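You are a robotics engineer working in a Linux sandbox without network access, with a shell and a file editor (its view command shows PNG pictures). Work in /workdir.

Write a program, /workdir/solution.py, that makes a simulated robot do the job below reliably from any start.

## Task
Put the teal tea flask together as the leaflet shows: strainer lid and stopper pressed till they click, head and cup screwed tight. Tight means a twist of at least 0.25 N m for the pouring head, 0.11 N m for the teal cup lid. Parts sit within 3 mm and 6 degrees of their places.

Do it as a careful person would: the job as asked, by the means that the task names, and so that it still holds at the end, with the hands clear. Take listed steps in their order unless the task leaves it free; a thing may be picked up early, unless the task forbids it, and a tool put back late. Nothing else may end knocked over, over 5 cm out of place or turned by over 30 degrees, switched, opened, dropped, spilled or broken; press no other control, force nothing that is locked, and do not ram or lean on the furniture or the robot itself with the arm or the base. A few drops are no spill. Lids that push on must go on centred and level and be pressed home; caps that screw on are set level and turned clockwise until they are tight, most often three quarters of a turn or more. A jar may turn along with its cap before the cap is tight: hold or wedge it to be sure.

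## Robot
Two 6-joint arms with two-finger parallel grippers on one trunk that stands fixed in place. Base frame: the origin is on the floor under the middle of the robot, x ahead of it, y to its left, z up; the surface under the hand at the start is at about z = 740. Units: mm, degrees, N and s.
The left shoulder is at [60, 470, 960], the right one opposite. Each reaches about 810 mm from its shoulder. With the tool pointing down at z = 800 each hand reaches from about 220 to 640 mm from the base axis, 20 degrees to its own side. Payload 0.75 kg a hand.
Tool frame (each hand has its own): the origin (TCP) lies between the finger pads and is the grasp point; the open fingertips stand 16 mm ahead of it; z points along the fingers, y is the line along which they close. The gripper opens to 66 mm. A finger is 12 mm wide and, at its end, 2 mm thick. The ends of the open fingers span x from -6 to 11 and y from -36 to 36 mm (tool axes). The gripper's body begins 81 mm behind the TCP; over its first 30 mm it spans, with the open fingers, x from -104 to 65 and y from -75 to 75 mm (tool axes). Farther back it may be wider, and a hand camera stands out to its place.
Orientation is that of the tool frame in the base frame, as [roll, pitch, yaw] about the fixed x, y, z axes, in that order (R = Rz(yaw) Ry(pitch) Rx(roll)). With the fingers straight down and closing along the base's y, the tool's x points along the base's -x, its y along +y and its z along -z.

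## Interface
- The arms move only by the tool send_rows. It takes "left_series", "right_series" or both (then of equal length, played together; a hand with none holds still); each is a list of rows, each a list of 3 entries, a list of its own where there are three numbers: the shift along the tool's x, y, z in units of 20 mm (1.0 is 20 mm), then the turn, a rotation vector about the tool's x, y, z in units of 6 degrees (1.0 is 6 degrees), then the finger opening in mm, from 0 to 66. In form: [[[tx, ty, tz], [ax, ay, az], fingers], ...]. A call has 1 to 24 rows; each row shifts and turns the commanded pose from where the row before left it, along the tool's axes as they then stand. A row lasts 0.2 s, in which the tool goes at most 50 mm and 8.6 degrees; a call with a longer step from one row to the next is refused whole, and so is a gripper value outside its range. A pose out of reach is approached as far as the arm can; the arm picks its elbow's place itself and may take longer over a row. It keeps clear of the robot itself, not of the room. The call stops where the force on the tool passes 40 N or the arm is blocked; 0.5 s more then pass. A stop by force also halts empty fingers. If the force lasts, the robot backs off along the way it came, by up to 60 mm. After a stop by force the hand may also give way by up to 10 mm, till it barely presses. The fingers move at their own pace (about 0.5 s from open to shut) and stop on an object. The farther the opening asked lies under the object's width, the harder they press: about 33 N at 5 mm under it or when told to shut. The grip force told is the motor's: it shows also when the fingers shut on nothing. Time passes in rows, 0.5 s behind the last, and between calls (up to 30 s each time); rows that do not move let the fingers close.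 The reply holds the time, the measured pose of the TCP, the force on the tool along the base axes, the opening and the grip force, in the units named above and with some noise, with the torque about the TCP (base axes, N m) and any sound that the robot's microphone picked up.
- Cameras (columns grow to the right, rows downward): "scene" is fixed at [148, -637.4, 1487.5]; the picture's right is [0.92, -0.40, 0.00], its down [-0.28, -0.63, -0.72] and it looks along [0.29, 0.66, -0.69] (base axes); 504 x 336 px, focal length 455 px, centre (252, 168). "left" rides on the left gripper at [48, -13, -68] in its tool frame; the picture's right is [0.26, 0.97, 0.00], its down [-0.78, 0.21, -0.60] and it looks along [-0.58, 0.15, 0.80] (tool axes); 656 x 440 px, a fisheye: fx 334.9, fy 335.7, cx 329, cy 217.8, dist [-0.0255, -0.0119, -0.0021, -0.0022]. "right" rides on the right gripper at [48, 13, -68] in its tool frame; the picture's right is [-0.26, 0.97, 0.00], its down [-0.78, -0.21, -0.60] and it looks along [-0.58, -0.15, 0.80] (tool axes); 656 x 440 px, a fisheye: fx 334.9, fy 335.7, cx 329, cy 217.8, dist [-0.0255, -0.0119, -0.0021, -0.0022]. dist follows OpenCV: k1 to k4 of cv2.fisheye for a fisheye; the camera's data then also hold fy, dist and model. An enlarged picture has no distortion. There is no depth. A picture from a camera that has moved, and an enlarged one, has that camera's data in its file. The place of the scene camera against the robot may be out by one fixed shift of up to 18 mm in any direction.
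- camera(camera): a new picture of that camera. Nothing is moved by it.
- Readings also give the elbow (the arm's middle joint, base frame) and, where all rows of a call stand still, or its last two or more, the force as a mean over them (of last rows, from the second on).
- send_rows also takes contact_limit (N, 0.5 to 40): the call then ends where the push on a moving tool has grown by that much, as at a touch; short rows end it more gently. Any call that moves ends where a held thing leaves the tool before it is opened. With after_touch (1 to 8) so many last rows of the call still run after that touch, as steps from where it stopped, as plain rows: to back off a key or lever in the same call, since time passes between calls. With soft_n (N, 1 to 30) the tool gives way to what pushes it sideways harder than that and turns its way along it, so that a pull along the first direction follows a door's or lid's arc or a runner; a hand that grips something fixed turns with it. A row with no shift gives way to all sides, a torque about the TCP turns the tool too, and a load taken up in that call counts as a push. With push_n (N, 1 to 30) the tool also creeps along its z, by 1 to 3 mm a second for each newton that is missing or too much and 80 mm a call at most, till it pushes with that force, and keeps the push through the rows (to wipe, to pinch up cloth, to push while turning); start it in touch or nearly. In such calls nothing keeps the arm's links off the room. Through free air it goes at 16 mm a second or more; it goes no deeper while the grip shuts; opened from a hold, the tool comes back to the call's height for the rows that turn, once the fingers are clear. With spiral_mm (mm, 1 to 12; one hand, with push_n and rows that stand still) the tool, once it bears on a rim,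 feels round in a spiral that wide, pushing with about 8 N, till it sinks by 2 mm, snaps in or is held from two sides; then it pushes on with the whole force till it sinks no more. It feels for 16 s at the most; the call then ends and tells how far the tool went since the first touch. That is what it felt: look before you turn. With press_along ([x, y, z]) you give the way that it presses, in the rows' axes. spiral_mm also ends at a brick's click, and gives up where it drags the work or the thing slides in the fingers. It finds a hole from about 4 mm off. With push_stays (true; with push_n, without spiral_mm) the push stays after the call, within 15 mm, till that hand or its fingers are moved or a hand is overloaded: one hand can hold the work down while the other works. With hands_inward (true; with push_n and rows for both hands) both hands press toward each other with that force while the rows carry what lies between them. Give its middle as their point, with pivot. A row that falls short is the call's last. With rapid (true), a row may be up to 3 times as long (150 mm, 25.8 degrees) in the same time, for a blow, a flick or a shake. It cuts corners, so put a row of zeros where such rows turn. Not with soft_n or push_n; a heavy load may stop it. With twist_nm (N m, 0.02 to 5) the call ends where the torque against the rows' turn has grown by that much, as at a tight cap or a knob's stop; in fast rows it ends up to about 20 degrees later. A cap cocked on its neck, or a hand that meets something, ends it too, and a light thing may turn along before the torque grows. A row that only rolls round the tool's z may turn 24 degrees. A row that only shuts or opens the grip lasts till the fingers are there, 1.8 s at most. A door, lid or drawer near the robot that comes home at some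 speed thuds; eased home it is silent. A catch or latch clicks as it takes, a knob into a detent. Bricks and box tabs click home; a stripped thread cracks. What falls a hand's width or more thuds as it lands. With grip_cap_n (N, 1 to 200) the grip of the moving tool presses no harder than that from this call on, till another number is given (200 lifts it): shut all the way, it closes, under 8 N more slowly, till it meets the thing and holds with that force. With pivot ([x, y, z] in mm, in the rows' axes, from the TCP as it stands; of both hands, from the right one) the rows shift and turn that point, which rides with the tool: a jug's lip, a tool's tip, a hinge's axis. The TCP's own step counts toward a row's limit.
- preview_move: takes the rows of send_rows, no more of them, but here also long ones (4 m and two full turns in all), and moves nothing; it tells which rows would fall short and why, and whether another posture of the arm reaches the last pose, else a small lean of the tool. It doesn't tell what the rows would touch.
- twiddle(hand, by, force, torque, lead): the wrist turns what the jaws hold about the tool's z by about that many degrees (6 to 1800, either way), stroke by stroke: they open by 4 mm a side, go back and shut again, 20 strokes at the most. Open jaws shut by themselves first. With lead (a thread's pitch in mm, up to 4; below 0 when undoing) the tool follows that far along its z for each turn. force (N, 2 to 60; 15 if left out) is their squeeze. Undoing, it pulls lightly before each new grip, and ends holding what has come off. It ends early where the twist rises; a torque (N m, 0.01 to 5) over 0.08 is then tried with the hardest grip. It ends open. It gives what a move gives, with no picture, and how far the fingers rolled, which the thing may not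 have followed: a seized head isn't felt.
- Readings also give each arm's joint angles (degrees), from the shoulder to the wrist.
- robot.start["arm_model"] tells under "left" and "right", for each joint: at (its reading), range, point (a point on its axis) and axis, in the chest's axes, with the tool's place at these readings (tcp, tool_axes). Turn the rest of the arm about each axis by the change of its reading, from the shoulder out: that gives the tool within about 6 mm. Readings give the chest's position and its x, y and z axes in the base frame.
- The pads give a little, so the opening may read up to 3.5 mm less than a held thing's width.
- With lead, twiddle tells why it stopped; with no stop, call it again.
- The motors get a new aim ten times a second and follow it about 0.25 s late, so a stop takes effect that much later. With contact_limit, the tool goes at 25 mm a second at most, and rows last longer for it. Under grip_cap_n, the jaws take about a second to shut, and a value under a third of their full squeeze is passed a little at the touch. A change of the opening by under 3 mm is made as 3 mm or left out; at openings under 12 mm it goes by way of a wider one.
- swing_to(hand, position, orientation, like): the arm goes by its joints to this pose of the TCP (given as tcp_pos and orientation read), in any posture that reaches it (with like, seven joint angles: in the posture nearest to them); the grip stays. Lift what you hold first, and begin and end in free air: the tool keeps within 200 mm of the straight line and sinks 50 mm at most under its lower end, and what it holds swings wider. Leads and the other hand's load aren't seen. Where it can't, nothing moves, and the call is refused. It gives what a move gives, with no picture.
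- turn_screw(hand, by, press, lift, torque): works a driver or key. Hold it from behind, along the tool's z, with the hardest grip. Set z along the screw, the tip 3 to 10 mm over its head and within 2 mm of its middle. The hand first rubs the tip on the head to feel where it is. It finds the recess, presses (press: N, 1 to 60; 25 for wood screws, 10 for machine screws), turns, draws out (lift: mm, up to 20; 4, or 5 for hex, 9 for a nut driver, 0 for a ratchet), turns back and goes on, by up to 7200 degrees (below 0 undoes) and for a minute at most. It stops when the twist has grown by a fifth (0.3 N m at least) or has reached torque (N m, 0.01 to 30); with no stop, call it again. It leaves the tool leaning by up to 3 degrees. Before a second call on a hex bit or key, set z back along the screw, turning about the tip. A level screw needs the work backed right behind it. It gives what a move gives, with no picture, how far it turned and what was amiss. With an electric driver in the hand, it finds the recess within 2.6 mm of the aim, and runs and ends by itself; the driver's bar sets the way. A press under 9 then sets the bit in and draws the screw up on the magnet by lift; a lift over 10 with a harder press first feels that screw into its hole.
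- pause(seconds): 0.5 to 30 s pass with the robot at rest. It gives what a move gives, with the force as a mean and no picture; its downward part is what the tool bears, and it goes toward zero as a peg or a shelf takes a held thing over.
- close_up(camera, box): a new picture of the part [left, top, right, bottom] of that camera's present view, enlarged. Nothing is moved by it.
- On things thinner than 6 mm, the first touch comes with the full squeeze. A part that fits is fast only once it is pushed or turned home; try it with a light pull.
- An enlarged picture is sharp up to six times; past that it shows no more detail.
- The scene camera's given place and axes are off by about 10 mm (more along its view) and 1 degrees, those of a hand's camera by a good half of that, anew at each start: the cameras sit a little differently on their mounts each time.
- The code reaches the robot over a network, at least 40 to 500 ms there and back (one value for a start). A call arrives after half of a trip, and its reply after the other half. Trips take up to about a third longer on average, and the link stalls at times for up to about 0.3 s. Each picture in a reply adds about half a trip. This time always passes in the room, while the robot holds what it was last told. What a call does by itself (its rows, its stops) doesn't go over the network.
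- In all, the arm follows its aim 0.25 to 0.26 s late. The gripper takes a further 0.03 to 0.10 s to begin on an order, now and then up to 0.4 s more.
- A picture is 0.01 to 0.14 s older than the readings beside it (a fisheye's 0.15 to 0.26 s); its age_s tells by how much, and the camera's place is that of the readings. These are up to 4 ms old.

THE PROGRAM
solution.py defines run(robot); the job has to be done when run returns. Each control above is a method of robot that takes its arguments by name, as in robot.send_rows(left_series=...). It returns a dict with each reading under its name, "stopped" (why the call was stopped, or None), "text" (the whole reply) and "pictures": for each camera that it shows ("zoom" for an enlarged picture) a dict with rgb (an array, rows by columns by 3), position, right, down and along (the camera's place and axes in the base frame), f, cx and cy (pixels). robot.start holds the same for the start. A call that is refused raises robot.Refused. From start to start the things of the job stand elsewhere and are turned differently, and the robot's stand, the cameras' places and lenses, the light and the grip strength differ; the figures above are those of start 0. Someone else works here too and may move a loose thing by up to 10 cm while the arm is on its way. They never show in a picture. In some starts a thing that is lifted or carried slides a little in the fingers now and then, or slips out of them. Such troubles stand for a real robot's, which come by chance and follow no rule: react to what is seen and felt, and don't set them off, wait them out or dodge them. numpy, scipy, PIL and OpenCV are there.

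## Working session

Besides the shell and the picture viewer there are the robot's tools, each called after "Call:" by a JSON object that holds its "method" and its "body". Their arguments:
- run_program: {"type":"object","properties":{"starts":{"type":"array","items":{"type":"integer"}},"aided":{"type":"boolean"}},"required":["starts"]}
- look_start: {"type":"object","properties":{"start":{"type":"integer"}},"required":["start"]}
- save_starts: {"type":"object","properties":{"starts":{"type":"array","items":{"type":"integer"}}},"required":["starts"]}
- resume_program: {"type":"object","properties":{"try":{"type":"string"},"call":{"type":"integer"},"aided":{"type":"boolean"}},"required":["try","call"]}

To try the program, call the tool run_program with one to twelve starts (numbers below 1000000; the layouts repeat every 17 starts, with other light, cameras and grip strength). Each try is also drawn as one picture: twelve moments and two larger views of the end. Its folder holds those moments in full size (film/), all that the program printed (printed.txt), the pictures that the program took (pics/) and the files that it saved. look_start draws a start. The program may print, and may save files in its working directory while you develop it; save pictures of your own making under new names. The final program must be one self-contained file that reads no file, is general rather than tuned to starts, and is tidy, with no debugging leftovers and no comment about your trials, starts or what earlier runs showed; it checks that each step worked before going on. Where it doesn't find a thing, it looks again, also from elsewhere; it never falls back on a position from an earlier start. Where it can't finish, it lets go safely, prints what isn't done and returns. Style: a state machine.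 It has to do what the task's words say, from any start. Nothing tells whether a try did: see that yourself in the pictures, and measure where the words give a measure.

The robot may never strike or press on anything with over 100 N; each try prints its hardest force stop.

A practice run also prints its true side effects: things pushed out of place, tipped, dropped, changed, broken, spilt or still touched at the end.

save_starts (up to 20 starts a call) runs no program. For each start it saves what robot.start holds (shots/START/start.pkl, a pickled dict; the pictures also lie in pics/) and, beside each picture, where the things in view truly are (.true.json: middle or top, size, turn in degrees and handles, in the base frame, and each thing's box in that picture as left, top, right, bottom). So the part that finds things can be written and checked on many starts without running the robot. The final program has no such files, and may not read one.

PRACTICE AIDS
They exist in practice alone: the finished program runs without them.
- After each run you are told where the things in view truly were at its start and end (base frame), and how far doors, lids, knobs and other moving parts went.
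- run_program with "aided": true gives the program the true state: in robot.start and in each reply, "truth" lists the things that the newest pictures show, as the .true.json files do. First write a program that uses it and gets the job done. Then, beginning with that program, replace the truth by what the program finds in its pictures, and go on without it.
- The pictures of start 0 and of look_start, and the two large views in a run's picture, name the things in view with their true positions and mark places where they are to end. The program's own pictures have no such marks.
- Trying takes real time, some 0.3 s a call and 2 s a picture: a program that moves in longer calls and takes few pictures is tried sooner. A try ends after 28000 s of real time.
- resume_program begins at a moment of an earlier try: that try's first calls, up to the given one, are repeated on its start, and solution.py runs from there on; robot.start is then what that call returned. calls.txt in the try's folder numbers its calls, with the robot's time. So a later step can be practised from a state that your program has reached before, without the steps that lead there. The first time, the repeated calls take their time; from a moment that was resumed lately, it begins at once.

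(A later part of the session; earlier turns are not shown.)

```bash
cd /workdir && cat src/b_vision.py
```

```text
# -------------------------------------------------------------------- shapes

class Shape:
    """A turned part: its outline as (radius, height) corners, and the corners that show as lines."""

    def __init__(self, outline, lines=()):
        self.outline = np.array(outline, float)
        self.lines = lines
        self.step = np.roll(self.outline, -1, 0) - self.outline
        self.normal = unit(np.c_[self.step[:, 1], -self.step[:, 0]])
        before = np.roll(self.step, 1, 0)
        self.convex = before[:, 0] * self.step[:, 1] - before[:, 1] * self.step[:, 0] > 1e-9
        self.radius, self.height = self.outline.max(0)

    def hides(self, eye, points):
        """Which of the points lie behind the shape as seen from the eye, all in the shape's frame."""
        length = np.linalg.norm(eye - points, axis=1, keepdims=True)
        ox, oy, oz = points.T[:, :, None]
        dx, dy, dz = ((eye - points) / length).T[:, :, None]
        faces = (self.outline[:, 0] > 0) | (self.step[:, 0] != 0)
        (r0, z0), (dr, dh) = self.outline[faces].T, self.step[faces].T
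        flat = np.abs(dh) < 1e-6
        with np.errstate(all="ignore"):
            t = (z0[flat] - oz) / dz
            hits = [(t, (np.hypot(ox + t * dx, oy + t * dy) - r0[flat]) / dr[flat])]
            slope = dr[~flat] / dh[~flat]
            radius = r0[~flat] + slope * (oz - z0[~flat])
            a = dx * dx + dy * dy - (slope * dz) ** 2
            b = ox * dx + oy * dy - radius * slope * dz
            root = np.sqrt(b * b - a * (ox * ox + oy * oy - radius * radius))
            for t in ((root - b) / a, (-root - b) / a):
                hits.append((t, (oz + t * dz - z0[~flat]) / dh[~flat]))
            return np.any([((t > 0.35) & (t < length) & (u > 0) & (u < 1)).any(1) for t, u in hits], 0)

    def edges(self, eye, gap, bevels):
        """Points and tangents of the lines at which the eye would see an edge, hidden or not."""
        away, facing = max(np.hypot(*eye[:2]), 1e-6), np.arctan2(eye[1], eye[0])
        points, tangents = [], []
        for i, (r, z) in enumerate(self.outline):
            before, after, step = self.normal[i - 1], self.normal[i], self.step[i]
            if r > 0 and (self.convex[i] or i in self.lines):
                a = np.linspace(0, 2 * np.pi, int(2 * np.pi * r / gap) + 4, endpoint=False)
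                sight = np.c_[away * np.cos(a - facing) - r, np.full(len(a), eye[2] - z)]
                first, second = sight @ before > 0, sight @ after > 0
                a = a[first | second if bevels or i in self.lines else first != second]
                points.append(np.c_[r * np.cos(a), r * np.sin(a), np.full(len(a), z)])
                tangents.append(np.c_[-np.sin(a), np.cos(a), 0 * a])
            if after[0] > 0.3 and np.hypot(*step) > 2.5:
                cosine = (r - after[1] * (eye[2] - z) / after[0]) / away
                count = int(np.hypot(*step) / gap) + 1
                line = self.outline[i] + ((np.arange(count) + 0.5) / count)[:, None] * step
                for a in facing + np.arccos(cosine) * np.array([1, -1]) if abs(cosine) < 1 else ():
                    outward = np.array([np.cos(a), np.sin(a)])
                    points.append(np.c_[line[:, :1] * outward, line[:, 1]])
                    tangents.append(np.tile(unit(np.r_[step[0] * outward, step[1]]), (count, 1)))
        return np.vstack(points), np.vstack(tangents)


class Stack:
    """Shapes on one axis, each at its height, that count as one shape."""

    def __init__(self, members):
        self.members = members
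        self.radius = max(shape.radius for shape, _ in members)
        self.height = max(shape.height + height for shape, height in members)

    def hides(self, eye, points):
        return np.any([shape.hides(eye - height * UP, points - height * UP) for shape, height in self.members], 0)

    def edges(self, eye, gap, bevels):
        found = [(*shape.edges(eye - height * UP, gap, bevels), height) for shape, height in self.members]
        return np.vstack([points + height * UP for points, _, height in found]), np.vstack([f[1] for f in found])


def tube(outer, inner, height, bevel, lines=()):
    return Shape([(inner + bevel, 0), (outer - bevel, 0), (outer, bevel), (outer, height - bevel),
                  (outer - bevel, height), (inner + bevel, height), (inner, height - bevel),
                  (inner, bevel)], lines)


SHAPES = {
    "flask body": Shape([(0, 0), (27.5, 0), (28.95, 1.45), (28.95, 8.75), (27.5, 10.2), (26, 10.2), (26, 98.9),
                         (24.8, 100.1), (21.2, 100.1), (21.2, 123.15), (20.3, 124.1), (18.85, 124.1),
                         (17.9, 123.15), (17.9, 10), (0, 10)], (5, 8, 12)),
    "grip sleeve": tube(29.55, 26.4, 50.1, 0.9, (3, 6)),
    "orange seal": tube(26.3, 21.9, 4.5, 0.7),
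    "carry ring": tube(27.6, 21.95, 6, 0.7),
    "leaf basket": Shape([(0, 0), (16, 0), (16.75, 0.75), (16.75, 49.75), (19.8, 49.75), (20.55, 50.5),
                          (20.55, 59.1), (19.8, 59.85), (15.3, 59.85), (14.55, 59.1), (14.55, 3), (0, 3)], (9,)),
    "strainer lid": Shape([(0, 0), (13.4, 0), (13.9, 0.5), (13.9, 5.9), (19.8, 5.9), (20.55, 6.6), (20.55, 8.2),
                           (19.8, 8.95), (6.5, 8.95), (6.5, 19.95), (5.5, 20.95), (0, 20.95)], (8,)),
    "pouring head": Shape([(0, 0), (28.3, 0), (29, 0.7), (29, 15.45), (28.3, 16.15), (24.95, 16.15),
                           (24.95, 47.25), (23.9, 48.25), (12, 48.25), (10.95, 47.2), (10.95, 10), (0, 10)], (9,)),
    "red stopper": Shape([(0, 0), (9.3, 0), (10.1, 0.8), (10.1, 6.4), (14, 6.4), (15, 7.4), (15, 17.45),
                          (14, 18.45), (0, 18.45)]),
    "cup lid": Shape([(0, 0), (28.55, 0), (29.05, 0.5), (29.05, 4.8), (29.05, 49), (27.05, 51), (0, 51)], (3,)),
}


class Solid:
    """A shape at a place: the middle of its underside, and its axis."""

    def __init__(self, shape, foot, axis=UP):
        self.shape, self.foot, self.axis = shape, np.array(foot, float), unit(np.array(axis, float))
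        across = unit(np.cross(self.axis, [1, 0, 0] if abs(self.axis[0]) < 0.8 else [0, 1, 0]))
        self.frame = np.c_[across, np.cross(self.axis, across), self.axis]
        self.middle = self.at(shape.height / 2)
        self.score = 0.0

    def at(self, height):
        return self.foot + self.axis * height

    def carried(self, p, R):
        """The same solid after the frame in which it is given has gone to p, R."""
        return Solid(self.shape, p + R @ self.foot, R @ self.axis)

    def within(self, p, R):
        return self.carried(-R.T @ p, R.T)

    def moved(self, shift, lean=(0, 0)):
        axis = turn(self.frame[:, :2] @ lean) @ self.axis
        return Solid(self.shape, self.middle + shift - axis * self.shape.height / 2, axis)

    def hides(self, eye, points):
        return self.shape.hides((eye - self.foot) @ self.frame, (points - self.foot) @ self.frame)

    def contour(self, eye, gap=1.5, bevels=False):
        """Points and tangents of the edges that the eye sees."""
        eye = (eye - self.foot) @ self.frame
        points, tangents = self.shape.edges(eye, gap, bevels)
        shown = ~self.shape.hides(eye, points)
        return points[shown] @ self.frame.T + self.foot, tangents[shown] @ self.frame.T


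class Block:
    """A convex body that may stand in the way of a look."""

    def __init__(self, corners):
        self.planes = ConvexHull(corners).equations

    def hides(self, eye, points):
        start = points @ self.planes[:, :3].T + self.planes[:, 3]
        change = self.planes[:, :3] @ eye + self.planes[:, 3] - start
        with np.errstate(all="ignore"):
            t = -start / change
        enter = np.where(change < 0, t, 0).max(1).clip(0)
        return enter < np.where(change > 0, t, 1).min(1).clip(None, 1)


# -------------------------------------------------------------------- vision

MAP_BORDER = 200
FIT_STAGES = ((14, 6), (10, 4), (8, 2.5), (5, 1.5), (4, 1), (3, 0.7))    # reach and softness in pixels


class View:
    """A picture with its camera's place and axes, and the bodies that may hide things in it."""

    def __init__(self, picture, eye, axes, screens=()):
        self.picture, self.eye, self.axes, self.screens = picture, eye, axes, list(screens)
        self.f, self.maps = picture["f"], {}
        self.image = cv2.GaussianBlur(16 * np.sqrt(picture["rgb"].astype(np.float32) + 6), (0, 0), 0.8)

    def project(self, points):
        x, y, z = ((np.atleast_2d(points) - self.eye) @ self.axes.T).T
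        lens = self.picture
        if "dist" in lens:
            r = np.hypot(x, y) + 1e-9
            angle = np.arctan2(r, z)
            scale = angle * np.polyval([*lens["dist"][::-1], 1], angle ** 2) / r
        else:
            scale = 1 / np.maximum(z, 1)
        return np.c_[lens["cx"] + self.f * scale * x, lens["cy"] + lens.get("fy", self.f) * scale * y] - 0.5

    def inside(self, pixels, margin=4):
        size = np.array(self.image.shape[1::-1])
        return ((pixels > margin) & (pixels < size - 1 - margin)).all(-1)

    def shows(self, points):
        shown = self.inside(self.project(points))
        for screen in self.screens:
            shown &= ~screen.hides(self.eye, points)
        return shown

    def sample(self, pixels, image=None):
        pixels = pixels.astype(np.float32)
        return cv2.remap(self.image if image is None else image, pixels[..., 0], pixels[..., 1],
                         cv2.INTER_LINEAR, borderMode=cv2.BORDER_REPLICATE)

    def trace(self, points, tangents):
        """Pixels of edge points, and the directions along and across the edge there."""
        pixels = self.project(points)
        along = unit(self.project(points + 0.05 * tangents) - pixels)
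        return pixels, along, np.c_[along[:, 1], -along[:, 0]]

    def edges(self, points, tangents, motions, reach):
        """Picture edges across each point: their offsets, their weights, and how motions shift the point."""
        pixels, along, across = self.trace(points, tangents)
        offsets = np.arange(-reach - 2, reach + 2.1, 0.5)
        grid = pixels[:, None] + offsets[None, :, None] * across[:, None]
        profile = sum(self.sample(grid + k * along[:, None]) for k in (-3, -1.5, 0, 1.5, 3)) / 5
        slope = 2 * np.linalg.norm(gaussian_filter1d(profile, 1.2, axis=1, order=1), axis=2)
        left, mid, right = slope[:, 3:-5], slope[:, 4:-4], slope[:, 5:-3]
        peak = (mid > left) & (mid >= right) & (mid > 1.5)
        places = offsets[4:-4] + peak * 0.25 * (left - right) / np.minimum(left - 2 * mid + right, -1e-6)
        rates = [((self.project(points + 1e-3 * m) - pixels) * across).sum(1) * 1e3 for m in motions]
        return places, peak * mid / (mid + 6), np.array(rates).T

    def edge_maps(self, shrink):
        """For twelve directions, how clearly an edge lies across that direction at each pixel."""
        if shrink not in self.maps:
            small = cv2.resize(self.image, None, fx=1 / shrink, fy=1 / shrink, interpolation=cv2.INTER_AREA)
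            gx, gy = cv2.Sobel(small, cv2.CV_32F, 1, 0) / 8, cv2.Sobel(small, cv2.CV_32F, 0, 1) / 8
            size = np.sqrt((gx * gx + gy * gy).sum(2)) + 1e-3
            shares = [np.linalg.norm(gx * np.cos(a) + gy * np.sin(a), axis=2) / size
                      for a in np.arange(12, dtype=np.float32) * np.pi / 12]
            self.maps[shrink] = [np.pad(cv2.GaussianBlur(s ** 6 * size / (size + 4), (0, 0), 0.8), MAP_BORDER)
                                 for s in shares]
        return self.maps[shrink]

    def colours(self, points):
        """Redness, blueness and brightness at these points, as logarithms."""
        red, green, blue = 2 * np.log(self.sample(self.project(points)[None])[0].T)
        return np.c_[red - green, blue - green, green]


def snap(places, weights, rates, width, prior, offset):
    """The small motion that lays model edges on picture edges, and the share of points that then fit."""
    motion = np.zeros(rates.shape[1])
    for _ in range(5):
        near = weights * np.exp(-0.5 * ((places - (rates @ motion)[:, None]) / width) ** 2)
        total = near.sum(1)
        trust = total / (total + 0.15) * near.max(1)
        pulled = rates.T * trust / (10 * width ** 2)
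        motion = np.linalg.solve(pulled @ rates + np.diag(prior),
                                 pulled @ ((near * places).sum(1) / (total + 1e-9)) - prior * offset)
    near = weights * np.exp(-0.5 * (places - (rates @ motion)[:, None]) ** 2)
    return motion, (near.max(1) > 0.2).mean()


def visible_contour(view, solid, gap=1.5, bevels=False):
    points, tangents = solid.contour(view.eye, gap, bevels)
    shown = view.shows(points)
    return points[shown], tangents[shown]


def search(view, solid, span, depth=0.075):
    """Slides the solid across the picture by up to span, and nearer or farther, to where it matches best."""
    points, tangents = visible_contour(view, solid, 2.5)
    if len(points) < 12:
        return solid.moved(np.zeros(3))
    pixels, _, across = view.trace(points, tangents)
    bins = np.round(np.arctan2(across[:, 1], across[:, 0]) / np.pi * 12).astype(int) % 12
    centre = view.project(solid.middle)[0]
    rates = (view.project(solid.middle + 0.1 * np.eye(3)) - centre).T * 10
    sharpness = np.linalg.norm(rates, 2)
    shrink = int(np.clip(0.7 * sharpness, 1, 4))
    maps, reach = view.edge_maps(shrink), min(int(span * sharpness / shrink) + 1, MAP_BORDER - 60)
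    best = (-1, 1, np.zeros(2))
    for scale in np.arange(1 - depth, 1.001 + depth, 0.025):
        cells = np.round((centre + (pixels - centre) * scale + 0.5) / shrink - 0.5).astype(int) + MAP_BORDER
        total = sum(maps[k][y - reach:y + reach + 1, x - reach:x + reach + 1] for (x, y), k in zip(cells, bins))
        if total.max() > best[0]:
            best = (total.max(), scale, np.array(np.unravel_index(total.argmax(), total.shape))[::-1] - reach)
    match, scale, shift = best
    ray = solid.middle - view.eye
    found = solid.moved((ray + np.linalg.pinv(rates, 1e-3) @ shift * shrink) / scale - ray)
    found.score = match / len(points)
    return found


def fit(view, solid, slack, farthest=14):
    """Lays the solid's edges on the picture's, from so many pixels off; its axis may be off by slack degrees."""
    first_axis, score, enlarged = solid.axis, 0.0, "dist" not in view.picture
    prior = np.r_[0.01, 0.01, 0.01, np.full(2, np.radians(slack) ** -2)]
    for reach, width in (stage for stage in FIT_STAGES if stage[0] <= farthest):
        points, tangents = visible_contour(view, solid, bevels=enlarged)
        if len(points) < 20:
            score = 0.0
            break
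        motions = [*np.eye(3), *(np.cross(solid.frame[:, k], points - solid.middle) for k in (0, 1))]
        offset = np.r_[0, 0, 0, np.cross(first_axis, solid.axis) @ solid.frame[:, :2]]
        motion, score = snap(*view.edges(points, tangents, motions, reach), width, prior, offset)
        solid = solid.moved(motion[:3], motion[3:])
    solid.score = score
    return solid


def locate(view, solid, span, slack):
    """The best fit of a solid that lies within span of where it is expected."""
    rough = search(view, solid, span)
    ray = rough.middle - view.eye
    return max((fit(view, rough.moved(ray * share), slack) for share in (-0.025, 0, 0.025)), key=lambda s: s.score)
```

```bash
cd /workdir && cat src/c_arm.py
```

```text
# ---------------------------------------------------------------------- arms

OPEN = 66.0
TIPS = np.array([3.3, 0.0, 16.0])       # the point between the fingertips, in the tool frame
STIFFNESS = np.array([100.0, 280, 230, 80, 100, 10])    # N m for each radian
CAMERA_PLACE = {side: np.array([47.5, -12.5 * sign, -67.25]) for side, sign in SIGN.items()}
CAMERA_AXES = {side: Rotation.from_matrix([[0.2567 * sign, 0.9665, 0], [-0.7751, 0.206 * sign, -0.5973],
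                                           [-0.5773, 0.1531 * sign, 0.802]]).as_matrix()
               for side, sign in SIGN.items()}
# One finger, y counted from its gripping face: the corners of its tip, then points farther back.
FINGER = np.array([[8.0, 0, 15.95], [8.45, 1.85, 15.7], [-1.4, -0.1, 15.7], [-21.3, 5.55, -40],
                   [17.8, 22.3, -30], [17.1, 5.0, -30], [-1.4, 1.85, 15.7], [-21.3, 26, -40]])
FINGER_ROOT = np.array([[x, y, z] for x, z in ((17, -30), (23, -48), (23, -75), (-32, -75), (-21, -40))
                        for y in (8, 33)], float)


def finger_points(points, which, opening):
    return (points + [0, opening / 2, 0]) * [1, which, 1]


def finger_edges(opening):
    """Points on the outlines of both fingers, with tangents that have the finger on one side."""
    points, tangents = [], []
    for which in (-1, 1):
        corners = finger_points(FINGER, which, opening)
        for a, b, first, last, count, way in ((0, 2, 0.1, 0.9, 14, 1), (2, 3, 0.02, 0.8, 30, 1),
                                              (1, 4, 0.03, 0.8, 26, -1)):
            line = corners[b] - corners[a]
            points.append(corners[a] + np.linspace(first, last, count)[:, None] * line)
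            tangents.append(np.tile(unit(line) * way * which, (count, 1)))
    return np.vstack(points), np.vstack(tangents)


def lag(side, q, ways):
    """By how much the joints stay off their aims after moving the given ways (-1, 0 or 1)."""
    lever = gravity_levers(side, q)
    sag = np.array([0, 0.08 + 2.9 * lever[1], 0.25, 0, 0.05 + 1.7 * lever[4], 0])
    friction = np.array([0.12, 0.42 + 1.3 * lever[1], 0.3, 0.18, 0.2, 0.2])
    return sag - friction * ways


class Arm:
    """One arm with its camera. Poses are true ones: the readings less the errors learnt so far."""

    def __init__(self, robot, side):
        self.robot, self.side = robot, side
        self.errors = np.zeros(11)      # six joint offsets, three sags, two leans of the tool
        self.mount = np.zeros(6)        # how the camera sits off its given place
        self.grip, self.ways, self.snapped = OPEN, np.zeros(6), False
        self.lens = robot.start["pictures"][side]
        self.read(robot.start)
        self.aim = self.q.copy()

    def read(self, reply):
        q = np.delete(reply[self.side + "_joint angles"], 2) * self.mirror()
        rates = np.radians(jacobian(self.side, q))
        miss = reply[self.side + "_tcp_pos"] - forward(self.side, q)[0]
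        self.q = q + rates.T @ np.linalg.solve(rates @ rates.T + 4 * np.eye(3), miss)
        self.width = reply[self.side + "_gripper_width"]
        self.force = np.array(reply.get(self.side + "_mean force", reply[self.side + "_contact_force"]))  #D
        self.twist = -forward(self.side, self.q)[1][:, 2] @ reply[self.side + "_torque"]
        self.snapped |= any(word in str(reply.get("heard")) for word in ("snap", "click"))
        if reply.get("heard"): log("   HEARD", reply["heard"])  #D
        self.reply = reply  #D

    def call(self, control, **arguments):
        """Uses a control of the robot that moves this arm."""
        try:
            reply = control(**arguments)
        except self.robot.Refused as refusal:
            raise Trouble(f"the {self.side} arm refused a move: {refusal}") from None
        self.read(reply)
        if reply["stopped"]:
            log("   STOP", self.side, reply["stopped"], self.force, self.width)  #D
            self.aim, self.ways = self.q.copy(), np.zeros(6)
            raise Stopped(f"the {self.side} arm was {reply['stopped']}")

    def mirror(self):
        return np.array([-SIGN[self.side], 1, 1, -SIGN[self.side], 1, -SIGN[self.side]])

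    def offsets(self, q):
        offsets = self.errors[:6].copy()
        offsets[[1, 2, 4]] += self.errors[6:9] * gravity_levers(self.side, q)[[1, 2, 4]]
        return offsets

    def pose(self, q=None):
        q = self.q if q is None else q
        p, R = forward(self.side, q + self.offsets(q))
        return p, R @ turn(np.radians([*self.errors[9:], 0]))

    def solve(self, p, R, roll=0.0):
        """The joint readings at which the tool truly has this pose, or None."""
        q = inverse(self.side, p, R @ turn(-np.radians([*self.errors[9:], 0])), roll)
        if q is None:
            return None
        q = q - self.offsets(q)
        return q if ((q > JOINT_LOW) & (q < JOINT_HIGH)).all() else None

    def joints_for(self, p, R, roll=0.0):
        q = self.solve(p, R, roll)
        if q is None:
            raise Trouble(f"a pose is out of the {self.side} arm's reach")
        return q

    # moving

    def send(self, aims, rest=0, **options):
        """Plays joint aims as rows, then rests for so many rows."""
        rows = []
        for aim in aims:
            (p0, R0), (p1, R1) = forward(self.side, self.aim), forward(self.side, aim)
            angle = Rotation.from_matrix(R0.T @ R1).magnitude()
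            count = int(max(np.linalg.norm(p1 - p0) / 40, np.degrees(angle) / 7.5)) + 1
            for between in np.linspace(self.aim, aim, count + 1)[1:]:
                p1, R1 = forward(self.side, between)
                roll = Rotation.from_matrix(R0.T @ R1).as_rotvec(degrees=True)
                rows.append([(R0.T @ (p1 - p0) / 20).tolist(), (roll / 6).tolist(), self.grip])
                p0, R0 = p1, R1
            self.aim = np.array(aim)
        self.play(rows + [[[0, 0, 0], [0, 0, 0], self.grip]] * rest, **options)

    def play(self, rows, **options):
        for first in range(0, len(rows), 24):
            self.call(self.robot.send_rows, **{self.side + "_series": rows[first:first + 24]}, **options)

    def swing(self, q):
        """Goes through free air by the joints; this also makes the aim known again after a stop."""
        if abs(q[4] - self.q[4]) > 100:     # so long a swing of the wrist bows too far for one go
            self.swing(max((self.q + share * (q - self.q) for share in (0.4, 0.6)), key=lambda mid: abs(mid[4])))
        ways = np.sign(q - self.q) * (np.abs(q - self.q) > 0.5)
        aim = q - lag(self.side, q, ways)
        p, R = forward(self.side, aim)
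        self.call(self.robot.swing_to, hand=self.side, position=p.tolist(),
                  orientation=Rotation.from_matrix(R).as_euler("xyz", degrees=True).tolist(),
                  like=np.insert(aim * self.mirror(), 2, 0).tolist())
        self.aim, self.ways = aim, ways

    def roll(self, degrees, pace, lead=0.0, rest=0, **options):
        """Turns the tool clockwise about its z by so many degrees a row, and follows a thread's lead."""
        count, (p, R) = int(abs(degrees) / pace) + 1, forward(self.side, self.aim)
        advance = lead * degrees / 360
        aim = inverse(self.side, p + advance * R[:, 2], R @ spin(2, degrees), self.aim[3])
        self.aim = self.aim + [0, 0, 0, 0, 0, degrees] if aim is None else aim
        self.play([[[0, 0, advance / count / 20], [0, 0, degrees / count / 6], self.grip]] * count
                  + [[[0, 0, 0], [0, 0, 0], self.grip]] * rest, **options)

    def glide(self, p, R, step=12.0, rest=2):
        """Goes in a straight line; each joint's aim leads by that joint's friction."""
        p0, R0 = self.pose()
        roll = Rotation.from_matrix(R0.T @ R).as_rotvec()
        count = int(max(np.linalg.norm(p - p0) / step, np.degrees(np.linalg.norm(roll)) / 6)) + 1
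        path = [self.q]
        for share in np.linspace(0, 1, count + 1)[1:]:
            path.append(self.joints_for(p0 + (p - p0) * share, R0 @ turn(roll * share), path[-1][3]))
        ways = np.clip(np.diff(path, axis=0) * count / 0.4, -1, 1)
        aims = [q - lag(self.side, q, w) for q, w in zip(path, [ways[0], *ways])]
        self.ways = ways[-1]
        self.send(aims, rest)
        if np.linalg.norm(self.pose()[0] - p) > 18:
            self.aim = self.q.copy()
            raise Trouble(f"the {self.side} hand has fallen short of its place")

    def settle(self, p, R, point, across, along):
        """Nudges the lighter joints till a point that rides with the tool is where this pose has it."""
        weights = 1 / np.array([across / 2, across / 2, along, 0.4, 0.4, 2]) ** 2
        stiffness = 1 / np.array([0.2, 1e-3, 0.5, 0.3, 0.5, 1e-3]) ** 2
        for attempt in range(14):
            now_p, now_R = self.pose()
            miss = np.r_[p + R @ point - now_p - now_R @ point, Rotation.from_matrix(R @ now_R.T).as_rotvec(degrees=True)]
            log("      settle", miss)  #D
            if max(np.hypot(*miss[:2]) / across, abs(miss[2]) / along) < 1 + 0.12 * attempt:
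                return
            if np.linalg.norm(miss[:3]) > max(14 - 2 * attempt, 6):
                break
            rates = np.vstack([np.radians(jacobian(self.side, self.q, now_p + now_R @ point)), chain(self.side, self.q)[3].T])
            step = np.linalg.solve(rates.T * weights @ rates + np.diag(stiffness), rates.T * weights @ miss)
            ways = np.where(np.abs(step) > 0.03, np.sign(step), self.ways)
            turnabout = lag(self.side, self.q, ways) - lag(self.side, self.q, self.ways)
            self.ways = ways
            self.send([self.aim + 0.8 * step - 0.5 * turnabout], 5)
        raise Trouble(f"the {self.side} hand doesn't get to its place")

    def pressing(self, force, point):
        """How far the aims must lead for a point of the tool to press straight down with this force."""
        p, R = self.pose()
        return np.degrees(-force * jacobian(self.side, self.q, p + R @ point)[2] / 1000 / STIFFNESS)

    def set_grip(self, opening, force=200):
        self.grip = float(opening)
        self.send([], 1, grip_cap_n=force)

    # looking

    def view(self, picture, screens=()):
        """Gives a picture of this arm's camera its true place, with the fingers as screens."""
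        given_R = np.array([picture["right"], picture["down"], picture["along"]]).T @ CAMERA_AXES[self.side]
        given_R = Rotation.from_matrix(given_R).as_matrix()
        (read_p, read_R), (true_p, true_R) = forward(self.side, self.q), self.pose()
        fix = true_R @ read_R.T
        p = true_p + fix @ (picture["position"] - given_R @ CAMERA_PLACE[self.side] - read_p)
        view = self.view_from(p, fix @ given_R, picture, screens)
        view.arm, view.q = self, self.q.copy()
        view.screens += [Block(finger_points(piece, which, self.width) @ view.R.T + p)
                         for piece in (FINGER, FINGER_ROOT) for which in (-1, 1)]
        return view

    def view_from(self, p, R, picture, screens=()):
        view = View(picture, p + R @ (CAMERA_PLACE[self.side] + self.mount[:3]),
                    CAMERA_AXES[self.side] @ turn(self.mount[3:]).T @ R.T, screens)
        view.p, view.R = p, R
        return view

    def overview(self):
        return self.view(self.robot.camera(camera=self.side)["pictures"][self.side])

    def look(self, solids, margin, screens=()):
        """An enlarged picture of the solids with so much room round them."""
        wide = self.view_from(*self.pose(), self.lens)
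        pixels = wide.project(np.vstack([s.at(z) + (s.shape.radius + margin) * CIRCLE for s in solids
                                         for z in (-margin / 2, s.shape.height + margin / 2)]))
        size = np.array(wide.image.shape[1::-1])
        low = np.clip(pixels.min(0), [50, 0], size - [110, 60])
        high = np.clip(pixels.max(0), low + 60, size - [50, 0])
        box = [int(v) for v in (*low, *high)]
        return self.view(self.robot.close_up(camera=self.side, box=box)["pictures"]["zoom"], screens)

    def find_fingertips(self, pictures):
        """Learns how the camera sits on its mount from pictures of the fingers at known openings."""
        self.mount = np.zeros(6)
        steps = np.arange(-22.5, 23, 1.5)
        shifts = np.stack(np.meshgrid(steps, steps, steps), -1).reshape(-1, 3)
        votes = 0
        for picture, opening in pictures:
            view, (points, tangents) = self.view_from(np.zeros(3), np.eye(3), picture), finger_edges(opening)
            grey = cv2.GaussianBlur(np.log(picture["rgb"].sum(2, dtype=np.float32) + 30), (0, 0), view.f / 130)
            slope = np.dstack([cv2.Sobel(grey, cv2.CV_32F, *d) for d in ((1, 0), (0, 1))]) * view.f / 1040
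            for point, tangent in zip(points[::2], tangents[::2]):
                pixels, _, across = view.trace(point - shifts, tangent)
                inside = view.inside(pixels)
                found = slope[tuple((pixels * inside[:, None]).round().astype(int).T[::-1])]
                size = np.linalg.norm(found, axis=1) + 1e-6
                votes = votes + inside * (-(found * across).sum(1) / size).clip(0) ** 8 * size / (size + 0.1)
        self.mount[:3] = shifts[votes.argmax()]
        prior = 1 / np.array([8, 8, 8, 0.008, 0.008, 0.008]) ** 2
        for reach, width in ((10, 4), (6, 2), (4, 1), (3, 0.7)):
            found = []
            for picture, opening in pictures:
                view, (points, tangents) = self.view_from(np.zeros(3), np.eye(3), picture), finger_edges(opening)
                shown = view.shows(points)
                motions = [*-np.eye(3), *(np.cross(points[shown] - view.eye, axis) for axis in np.eye(3))]
                found.append(view.edges(points[shown], tangents[shown], motions, reach))
            motion, score = snap(*(np.vstack(part) for part in zip(*found)), width, prior, self.mount)
            self.mount += motion
        return score
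```

```bash
cd /workdir && cat src/d_bench.py src/e_plan.py
```

```text
# ------------------------------------------------------- what stands where

REST_TOP = TABLE + 12
ERROR_SIZES = np.array([1.2, 0.8, 0.8, 3.0, 1.5, 4.0, 0.8, 0.8, 1.5, 0.6, 0.6])


class Mark:
    """A part that stands upright and untouched on a level of known height."""

    def __init__(self, shape, foot, level):
        self.solid = Solid(shape, [foot[0], foot[1], level])


class Sighting:
    """A solid as an arm's camera saw it; it is kept in the tool frame, so it follows the calibration."""

    def __init__(self, view, solid):
        self.arm, self.q, self.score = view.arm, view.q, solid.score
        self.seen, self.enlarged = solid.within(*self.arm.pose(self.q)), "dist" not in view.picture

    def foot_on(self, level):
        """Where the solid stands if it stands on this level."""
        p, R = self.arm.pose(self.q)
        eye = p + R @ (CAMERA_PLACE[self.arm.side] + self.arm.mount[:3])
        ray, half = p + R @ self.seen.middle - eye, self.seen.shape.height / 2
        return eye + ray * (level + half - eye[2]) / ray[2] - half * UP

    def terms(self, mark):
        """The miss against a mark in units of doubt, and how the arm's errors and the mark's place change it."""
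        arm, q, sagging = self.arm, self.q, [1, 2, 4]
        p, R = arm.pose(q)
        solid = self.seen.carried(p, R)
        _, _, points, axes = chain(arm.side, q + arm.offsets(q))
        points = np.vstack([points, points[sagging], p, p])
        axes = np.radians(np.vstack([axes, axes[sagging] * gravity_levers(arm.side, q)[sagging, None], R.T[:2]]))
        ray = solid.middle - p - R @ CAMERA_PLACE[arm.side]
        along, far = np.outer(unit(ray), unit(ray)), np.linalg.norm(ray)
        depth_doubt, lean_doubt = (0.004, 1) if self.enlarged else (0.15, 6)
        weight = (np.eye(3) - along) / (0.4 + 0.0015 * far) + along / (0.4 + depth_doubt * far)
        upright = np.eye(3)[:2] / np.radians((0.3 + 20 / solid.shape.height) * lean_doubt)
        miss = np.r_[weight @ (solid.middle - mark.solid.middle), upright @ solid.axis]
        rates = np.vstack([weight @ np.cross(axes, solid.middle - points).T, upright @ np.cross(axes, solid.axis).T])
        return miss, rates, np.vstack([-weight[:, :2], np.zeros((2, 2))])


def calibrate(arms, pairs, tolerances=(3, 3)):
    """Finds the errors of both arms' readings, and the marks' places, from pairs of sighting and mark."""
    marks = list(dict.fromkeys(mark for _, mark in pairs))
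    prior = np.r_[np.tile(ERROR_SIZES ** -2.0, 2), np.full(2 * len(marks), 1e-6)]
    for tolerance in tolerances:
        normal = np.diag(prior)
        pull = prior * np.concatenate([*(arm.errors for arm in arms), np.zeros(2 * len(marks))])
        for sighting, mark in pairs:
            miss, by_errors, by_place = sighting.terms(mark)
            rates = np.zeros((5, len(prior)))
            first, spot = 11 * arms.index(sighting.arm), 22 + 2 * marks.index(mark)
            rates[:, first:first + 11], rates[:, spot:spot + 2] = by_errors, by_place
            trust = 1 / (1 + miss @ miss / tolerance ** 2)
            normal += trust * rates.T @ rates
            pull += trust * rates.T @ miss
        step = -np.linalg.solve(normal, pull)
        for arm, change in zip(arms, step[:22].reshape(2, 11)):
            arm.errors += change
        for mark, shift in zip(marks, step[22:].reshape(-1, 2)):
            mark.solid = mark.solid.moved(np.r_[shift, 0])


# For each part a circle on its surface (radius, height), and its colour there against the table's.
PAINT = {"flask body": ((26, 90), (-0.7, 0.17, -0.57)), "grip sleeve": ((28, 50.1), (-0.05, 0.06, 0.1)),
         "orange seal": ((24, 4.5), (0.44, -0.39, -0.37)), "carry ring": ((24.7, 6), (-0.1, 0.22, -0.78)),
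         "leaf basket": ((17.5, 60), (-0.15, 0.24, -0.1)), "strainer lid": ((14, 9), (-0.13, 0.23, -0.1)),
         "pouring head": ((17.5, 48.3), (-0.15, 0.26, -0.94)), "red stopper": ((8, 18.5), (1.03, 0.19, -1.1)),
         "cup lid": ((16, 51), (-1.0, 0.24, -0.25))}
LOOP = np.array([[x, y * side, 4] for x, y in ((29, 14), (33, 14), (38, 14), (43, 13.7), (49, 10.7), (53, 5))
                 for side in (-1, 1)])
FIELD = np.array([[x, y, TABLE] for x in range(225, 740, 45) for y in range(-495, 500, 45)])


def colour_miss(colours, name):
    """How far colours, taken against the table's, lie from this part's; up to 3 is usual."""
    usual = PAINT[name][1]
    return np.linalg.norm((colours - usual) / [0.04 + 0.2 * abs(usual[0]), 0.04 + 0.15 * abs(usual[1]), 0.25], axis=-1)


def detect(view, name, shape, level, raised=0):
    """Upright solids in a whole picture that have this shape and, so far raised, this part's colour."""
    radius, height = np.add(PAINT[name][0], (0, raised))
    near = FIELD[view.inside(view.project(FIELD), -20) & (np.linalg.norm(FIELD - view.eye, axis=1) < 540)]
    table_colour = np.median(view.colours(near[view.shows(near) & (near[:, 0] < 620)]), 0)
    patch = np.array([[x, y, level - TABLE + height] for x in range(-39, 40, 3) for y in range(-39, 40, 3)])
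    rough = [search(view, Solid(shape, [*spot[:2], level]), 30, 0.025) for spot in near
             if (colour_miss(view.colours(spot + patch) - table_colour, name) < 2.5).sum() > 10]

    def likeness(solid):
        points = solid.at(height) + radius * CIRCLE
        points = points[view.shows(points) & ~solid.hides(view.eye, points)]
        if len(points) < 3 or abs(solid.foot[2] - level) > 55:
            return 0
        miss = colour_miss(np.median(view.colours(points), 0) - table_colour, name)
        return solid.score * view.shows(solid.contour(view.eye, 3)[0]).mean() * np.exp(-(miss / 4) ** 4)

    found = [fit(view, search(view, solid, 12, 0.05), 1.5, 8) for solid in sorted(rough, key=likeness)[-4:]]
    for solid in found:
        solid.score = likeness(solid)
    return [solid for solid in found if solid.score > 0.6]


def loop_direction(view, ring):
    """The way in which the carry ring's loop points."""
    own = np.median(view.colours(ring.at(6) + 24.7 * CIRCLE), 0)

    def unlikeness(yaw):
        points = ring.foot + LOOP @ spin(2, yaw).T
        miss = np.linalg.norm((view.colours(points) - own) / [0.1, 0.1, 0.4], axis=1)
        return np.where(view.shows(points), miss.clip(0, 3), 1.8).sum()

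    return spin(2, min(range(0, 360, 4), key=unlikeness))[:, 0]


def agree(detections, levels, reach):
    """For each part, the place on which most views agree within reach, and their sightings of it."""
    groups = []
    for name, views in detections.items():
        feet = {sighting: sighting.foot_on(levels[name]) for sightings in views for sighting in sightings}
        for foot in feet.values():
            near = [[s for s in sightings if np.linalg.norm(feet[s] - foot) < reach] for sightings in views]
            group = [sightings[0] for sightings in near if sightings]
            groups.append((sum((s.score - 0.55) ** 2 for s in group), name, np.median([feet[s] for s in group], 0), group))
    chosen = {}
    for support, name, foot, group in sorted(groups, key=lambda g: -g[0]):
        if name not in chosen and support > 0.05 and all(np.linalg.norm(foot - f) > 35 for f, _ in chosen.values()):
            chosen[name] = foot, group
    return chosen


# ------------------------------------------------------------------ planning

# tips: height of the fingertips on the part; width: what they grip there, with so many newtons; wall: how far
# beside its axis they grip. Then three heights of its underside over the table: where it meets the flask,
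# where it is let go and where it belongs.
Part = namedtuple("Part", "tips width grip wall entry letgo seat")
FLASK, SEAL, CARRY_RING = "flask body", "orange seal", "carry ring"
PARTS = {FLASK: Part(108, 42.4, 30, 0, 0, 0, 0),
         "grip sleeve": Part(36, 59, 12, 0, 100, 9, 10),
         SEAL: Part(1.2, 4.4, 12, 24.1, 124.1, 119.3, 100),
         CARRY_RING: Part(0.5, 55, 12, 0, 124, 103, 104),
         "leaf basket": Part(51.5, 41, 14, 0, 124, 72.5, 74),
         "strainer lid": Part(11, 13, 25, 0, 134, 127.5, 127.8),
         "pouring head": Part(31, 49.8, 25, 0, 134, 113.5, 110.3),
         "red stopper": Part(9, 30, 25, 0, 158.5, 151.5, 152),
         "cup lid": Part(34, 58, 15, 0, 158.5, 129, 126.6)}
ORDER = list(PARTS)
# Parts that click: the opening of the fingers that press them, and the height of the face that they press on.
CLICKS = {"strainer lid": (21, 9), "red stopper": (12, 18.5)}
# Caps: the twist in N m that makes them tight, and the grips with which they are run down and tightened.
CAPS = {"pouring head": (0.25, 12, 30), "cup lid": (0.11, 8, 25)}
LEAD, SPARE_TWIST = 3.0, 0.16

# Ways in which a part may lie cocked on the neck: how much lower, how far aside and how steeply.
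COCKED = ((1, 0.5, 0.12), (4.5, 1, 0.27), (6, 2, 0.47), (7.5, 3.3, 0.7))
PITCHES = (0, 9, 18, 27, 36)
STANDOFF = 65.0
STAND_EDGE = 197.0      # a low hand has to stay this far ahead of the robot's middle
HOLD_HEIGHT, HOLD_POINT = 74.0, TIPS - [0, 0, 5]
HAND = np.array([[x, y, z] for x in np.linspace(-104, 65, 6) for y in np.linspace(-75, 75, 5) for z in (-81, -125)]
                + [[x, y, -58] for x in (30, 66) for y in (-36, 0, 36)]
                + [point for which in (-1, 1) for piece in (FINGER, FINGER_ROOT, (FINGER + FINGER[1]) / 2)
                   for point in finger_points(piece, which, OPEN)])
Grip = namedtuple("Grip", "score arm R pitch")
NO_GRIP = Grip(-100, None, None, 0)


def stack(step):
    """The flask as it is before this step of the job."""
    return Stack([(SHAPES[name], PARTS[name].seat) for name in ORDER[:max(step, 1)]])


def flask_posts(step, station):
    """The flask before this step as upright posts; the wide one covers the carry ring's loop."""
    posts = [[*station[:2], 30, TABLE + stack(step).height]] if step else []
    return posts + [[*station[:2], 57, TABLE + 110]] * (step > ORDER.index(CARRY_RING))


def clearance(points, posts):
    """The least gap between points and upright posts given as rows of x, y, radius and top."""
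    posts = np.reshape(posts, (-1, 4))
    beside = np.linalg.norm(points[:, None, :2] - posts[:, :2], axis=2) - posts[:, 2]
    return np.maximum(beside, points[:, 2:] - posts[:, 3]).min(initial=1e3)


def room_about(points, solid):
    """The gap to the robot's stand, and to where the leaflet may lean at the far side of the table."""
    foot_line = max(590, solid.foot[0] + solid.shape.radius + 15)
    return min((foot_line + 10 + 0.364 * (points[:, 2] - TABLE) - points[:, 0]).min(),
               np.maximum(points[:, 0] - STAND_EDGE, points[:, 2] - TABLE - 110).min() + 5)


def outward(arm, place, pitch):
    """The tool's axes for working at a place with the wrist unrolled."""
    return leaning(heading(place - SHOULDER[arm.side]), pitch)


def serves(arm, station, pitch, height):
    """Whether the fingertips reach this height over the station, and some way round it."""
    R = outward(arm, station, pitch)
    return arm.solve(station + height * UP + 8 * unit(-R[:, 0] * [1, 1, 0]) - R @ TIPS, R) is not None


def grip_point(arm, part, pitch):
    """Where the part's axis passes the level of the fingertips' lower corners, in the tool frame."""
    sine, cosine = np.sin(np.radians(pitch)), np.cos(np.radians(pitch))
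    return TIPS + [5 * sine * sine, part.wall * SIGN[arm.side], 5 * sine * cosine]


def choose_grip(arms, step, solid, posts, station, loop):
    """How this step's part is best taken, so that the same grip also brings it onto the flask."""
    name, best = ORDER[step], NO_GRIP
    part, lean = PARTS[name], toward(solid.axis) if tilt(solid.axis) > 4 else np.eye(3)
    for arm in arms:
        for pitch in PITCHES:
            toll = pitch * (0.6 if name == SEAL else 0.25)
            over_flask = part.tips + (stack(step).height + 30 if step else 70)
            if best.score > 30 - toll or not serves(arm, station, pitch, over_flask):
                continue
            for yaw in range(0, 360, 10):
                R = lean @ leaning(yaw, pitch)
                p = solid.at(part.tips) - R @ grip_point(arm, part, pitch)
                if arm.solve(p, R) is None or (name == CARRY_RING and abs(R[:, 1] @ loop) > 0.45):
                    continue
                if name == SEAL and R[2, 1] * SIGN[arm.side] > 0.1 - 0.9 * np.radians(tilt(solid.axis)):
                    continue    # a cocked seal is pinched at its high side
                path = [p, p - STANDOFF / 2 * R[:, 2], p - STANDOFF * R[:, 2], p + 70 * UP]
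                joints = [arm.solve(spot, R) for spot in path]
                if any(q is None for q in joints):
                    continue
                points = np.vstack([HAND @ R.T + spot for spot in path])
                room = min(clearance(points, posts), room_about(points, solid))
                _, _, _, roll, _, spin_angle = np.abs(joints).max(0)
                score = (min(room, 22) + min(room, 8) - toll - 0.04 * spin_angle - 0.1 * roll
                         - 0.6 * max(36 - np.min(joints, 0)[2], 0))
                if room > 0 and roll < 75 and score > best.score:
                    best = Grip(score, arm, R, pitch)
    return best


def choose_hold(arms, foot, posts):
    """How one hand best holds the flask from the side while the other one turns a cap."""
    best = NO_GRIP
    for holder, turner in (arms, arms[::-1]):
        for swerve in range(-20, 41, 5) if serves(turner, foot, 0, 205) else ():
            R = leaning(heading(foot - SHOULDER[holder.side]) - swerve * SIGN[holder.side], 85)
            path = [foot + HOLD_HEIGHT * UP - R @ HOLD_POINT - back * R[:, 2] for back in (0, 40, 80)]
            if all(holder.solve(spot, R) is not None for spot in path):
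                points = np.vstack([HAND @ R.T + spot for spot in path])
                room = min(clearance(points, posts), points[:, 0].min() - STAND_EDGE)
                score = 14 + min(room, 16) - 0.25 * abs(swerve)
                if room > 2 and score > best.score:
                    best = Grip(score, holder, R, 85)
    return best


def free_places(posts, gap):
    """Places in front of the robot that have at least this gap round them, the roomiest first."""
    places = [np.array([x, y, TABLE]) for x in range(280, 470, 20) for y in range(-160, 161, 20)]
    rooms = [clearance(place[None], posts) for place in places]
    order = np.argsort([0.1 * abs(place[1]) + 0.05 * place[0] - min(room, 120) for place, room in zip(places, rooms)])
    return [places[i] for i in order if rooms[i] > gap]
```

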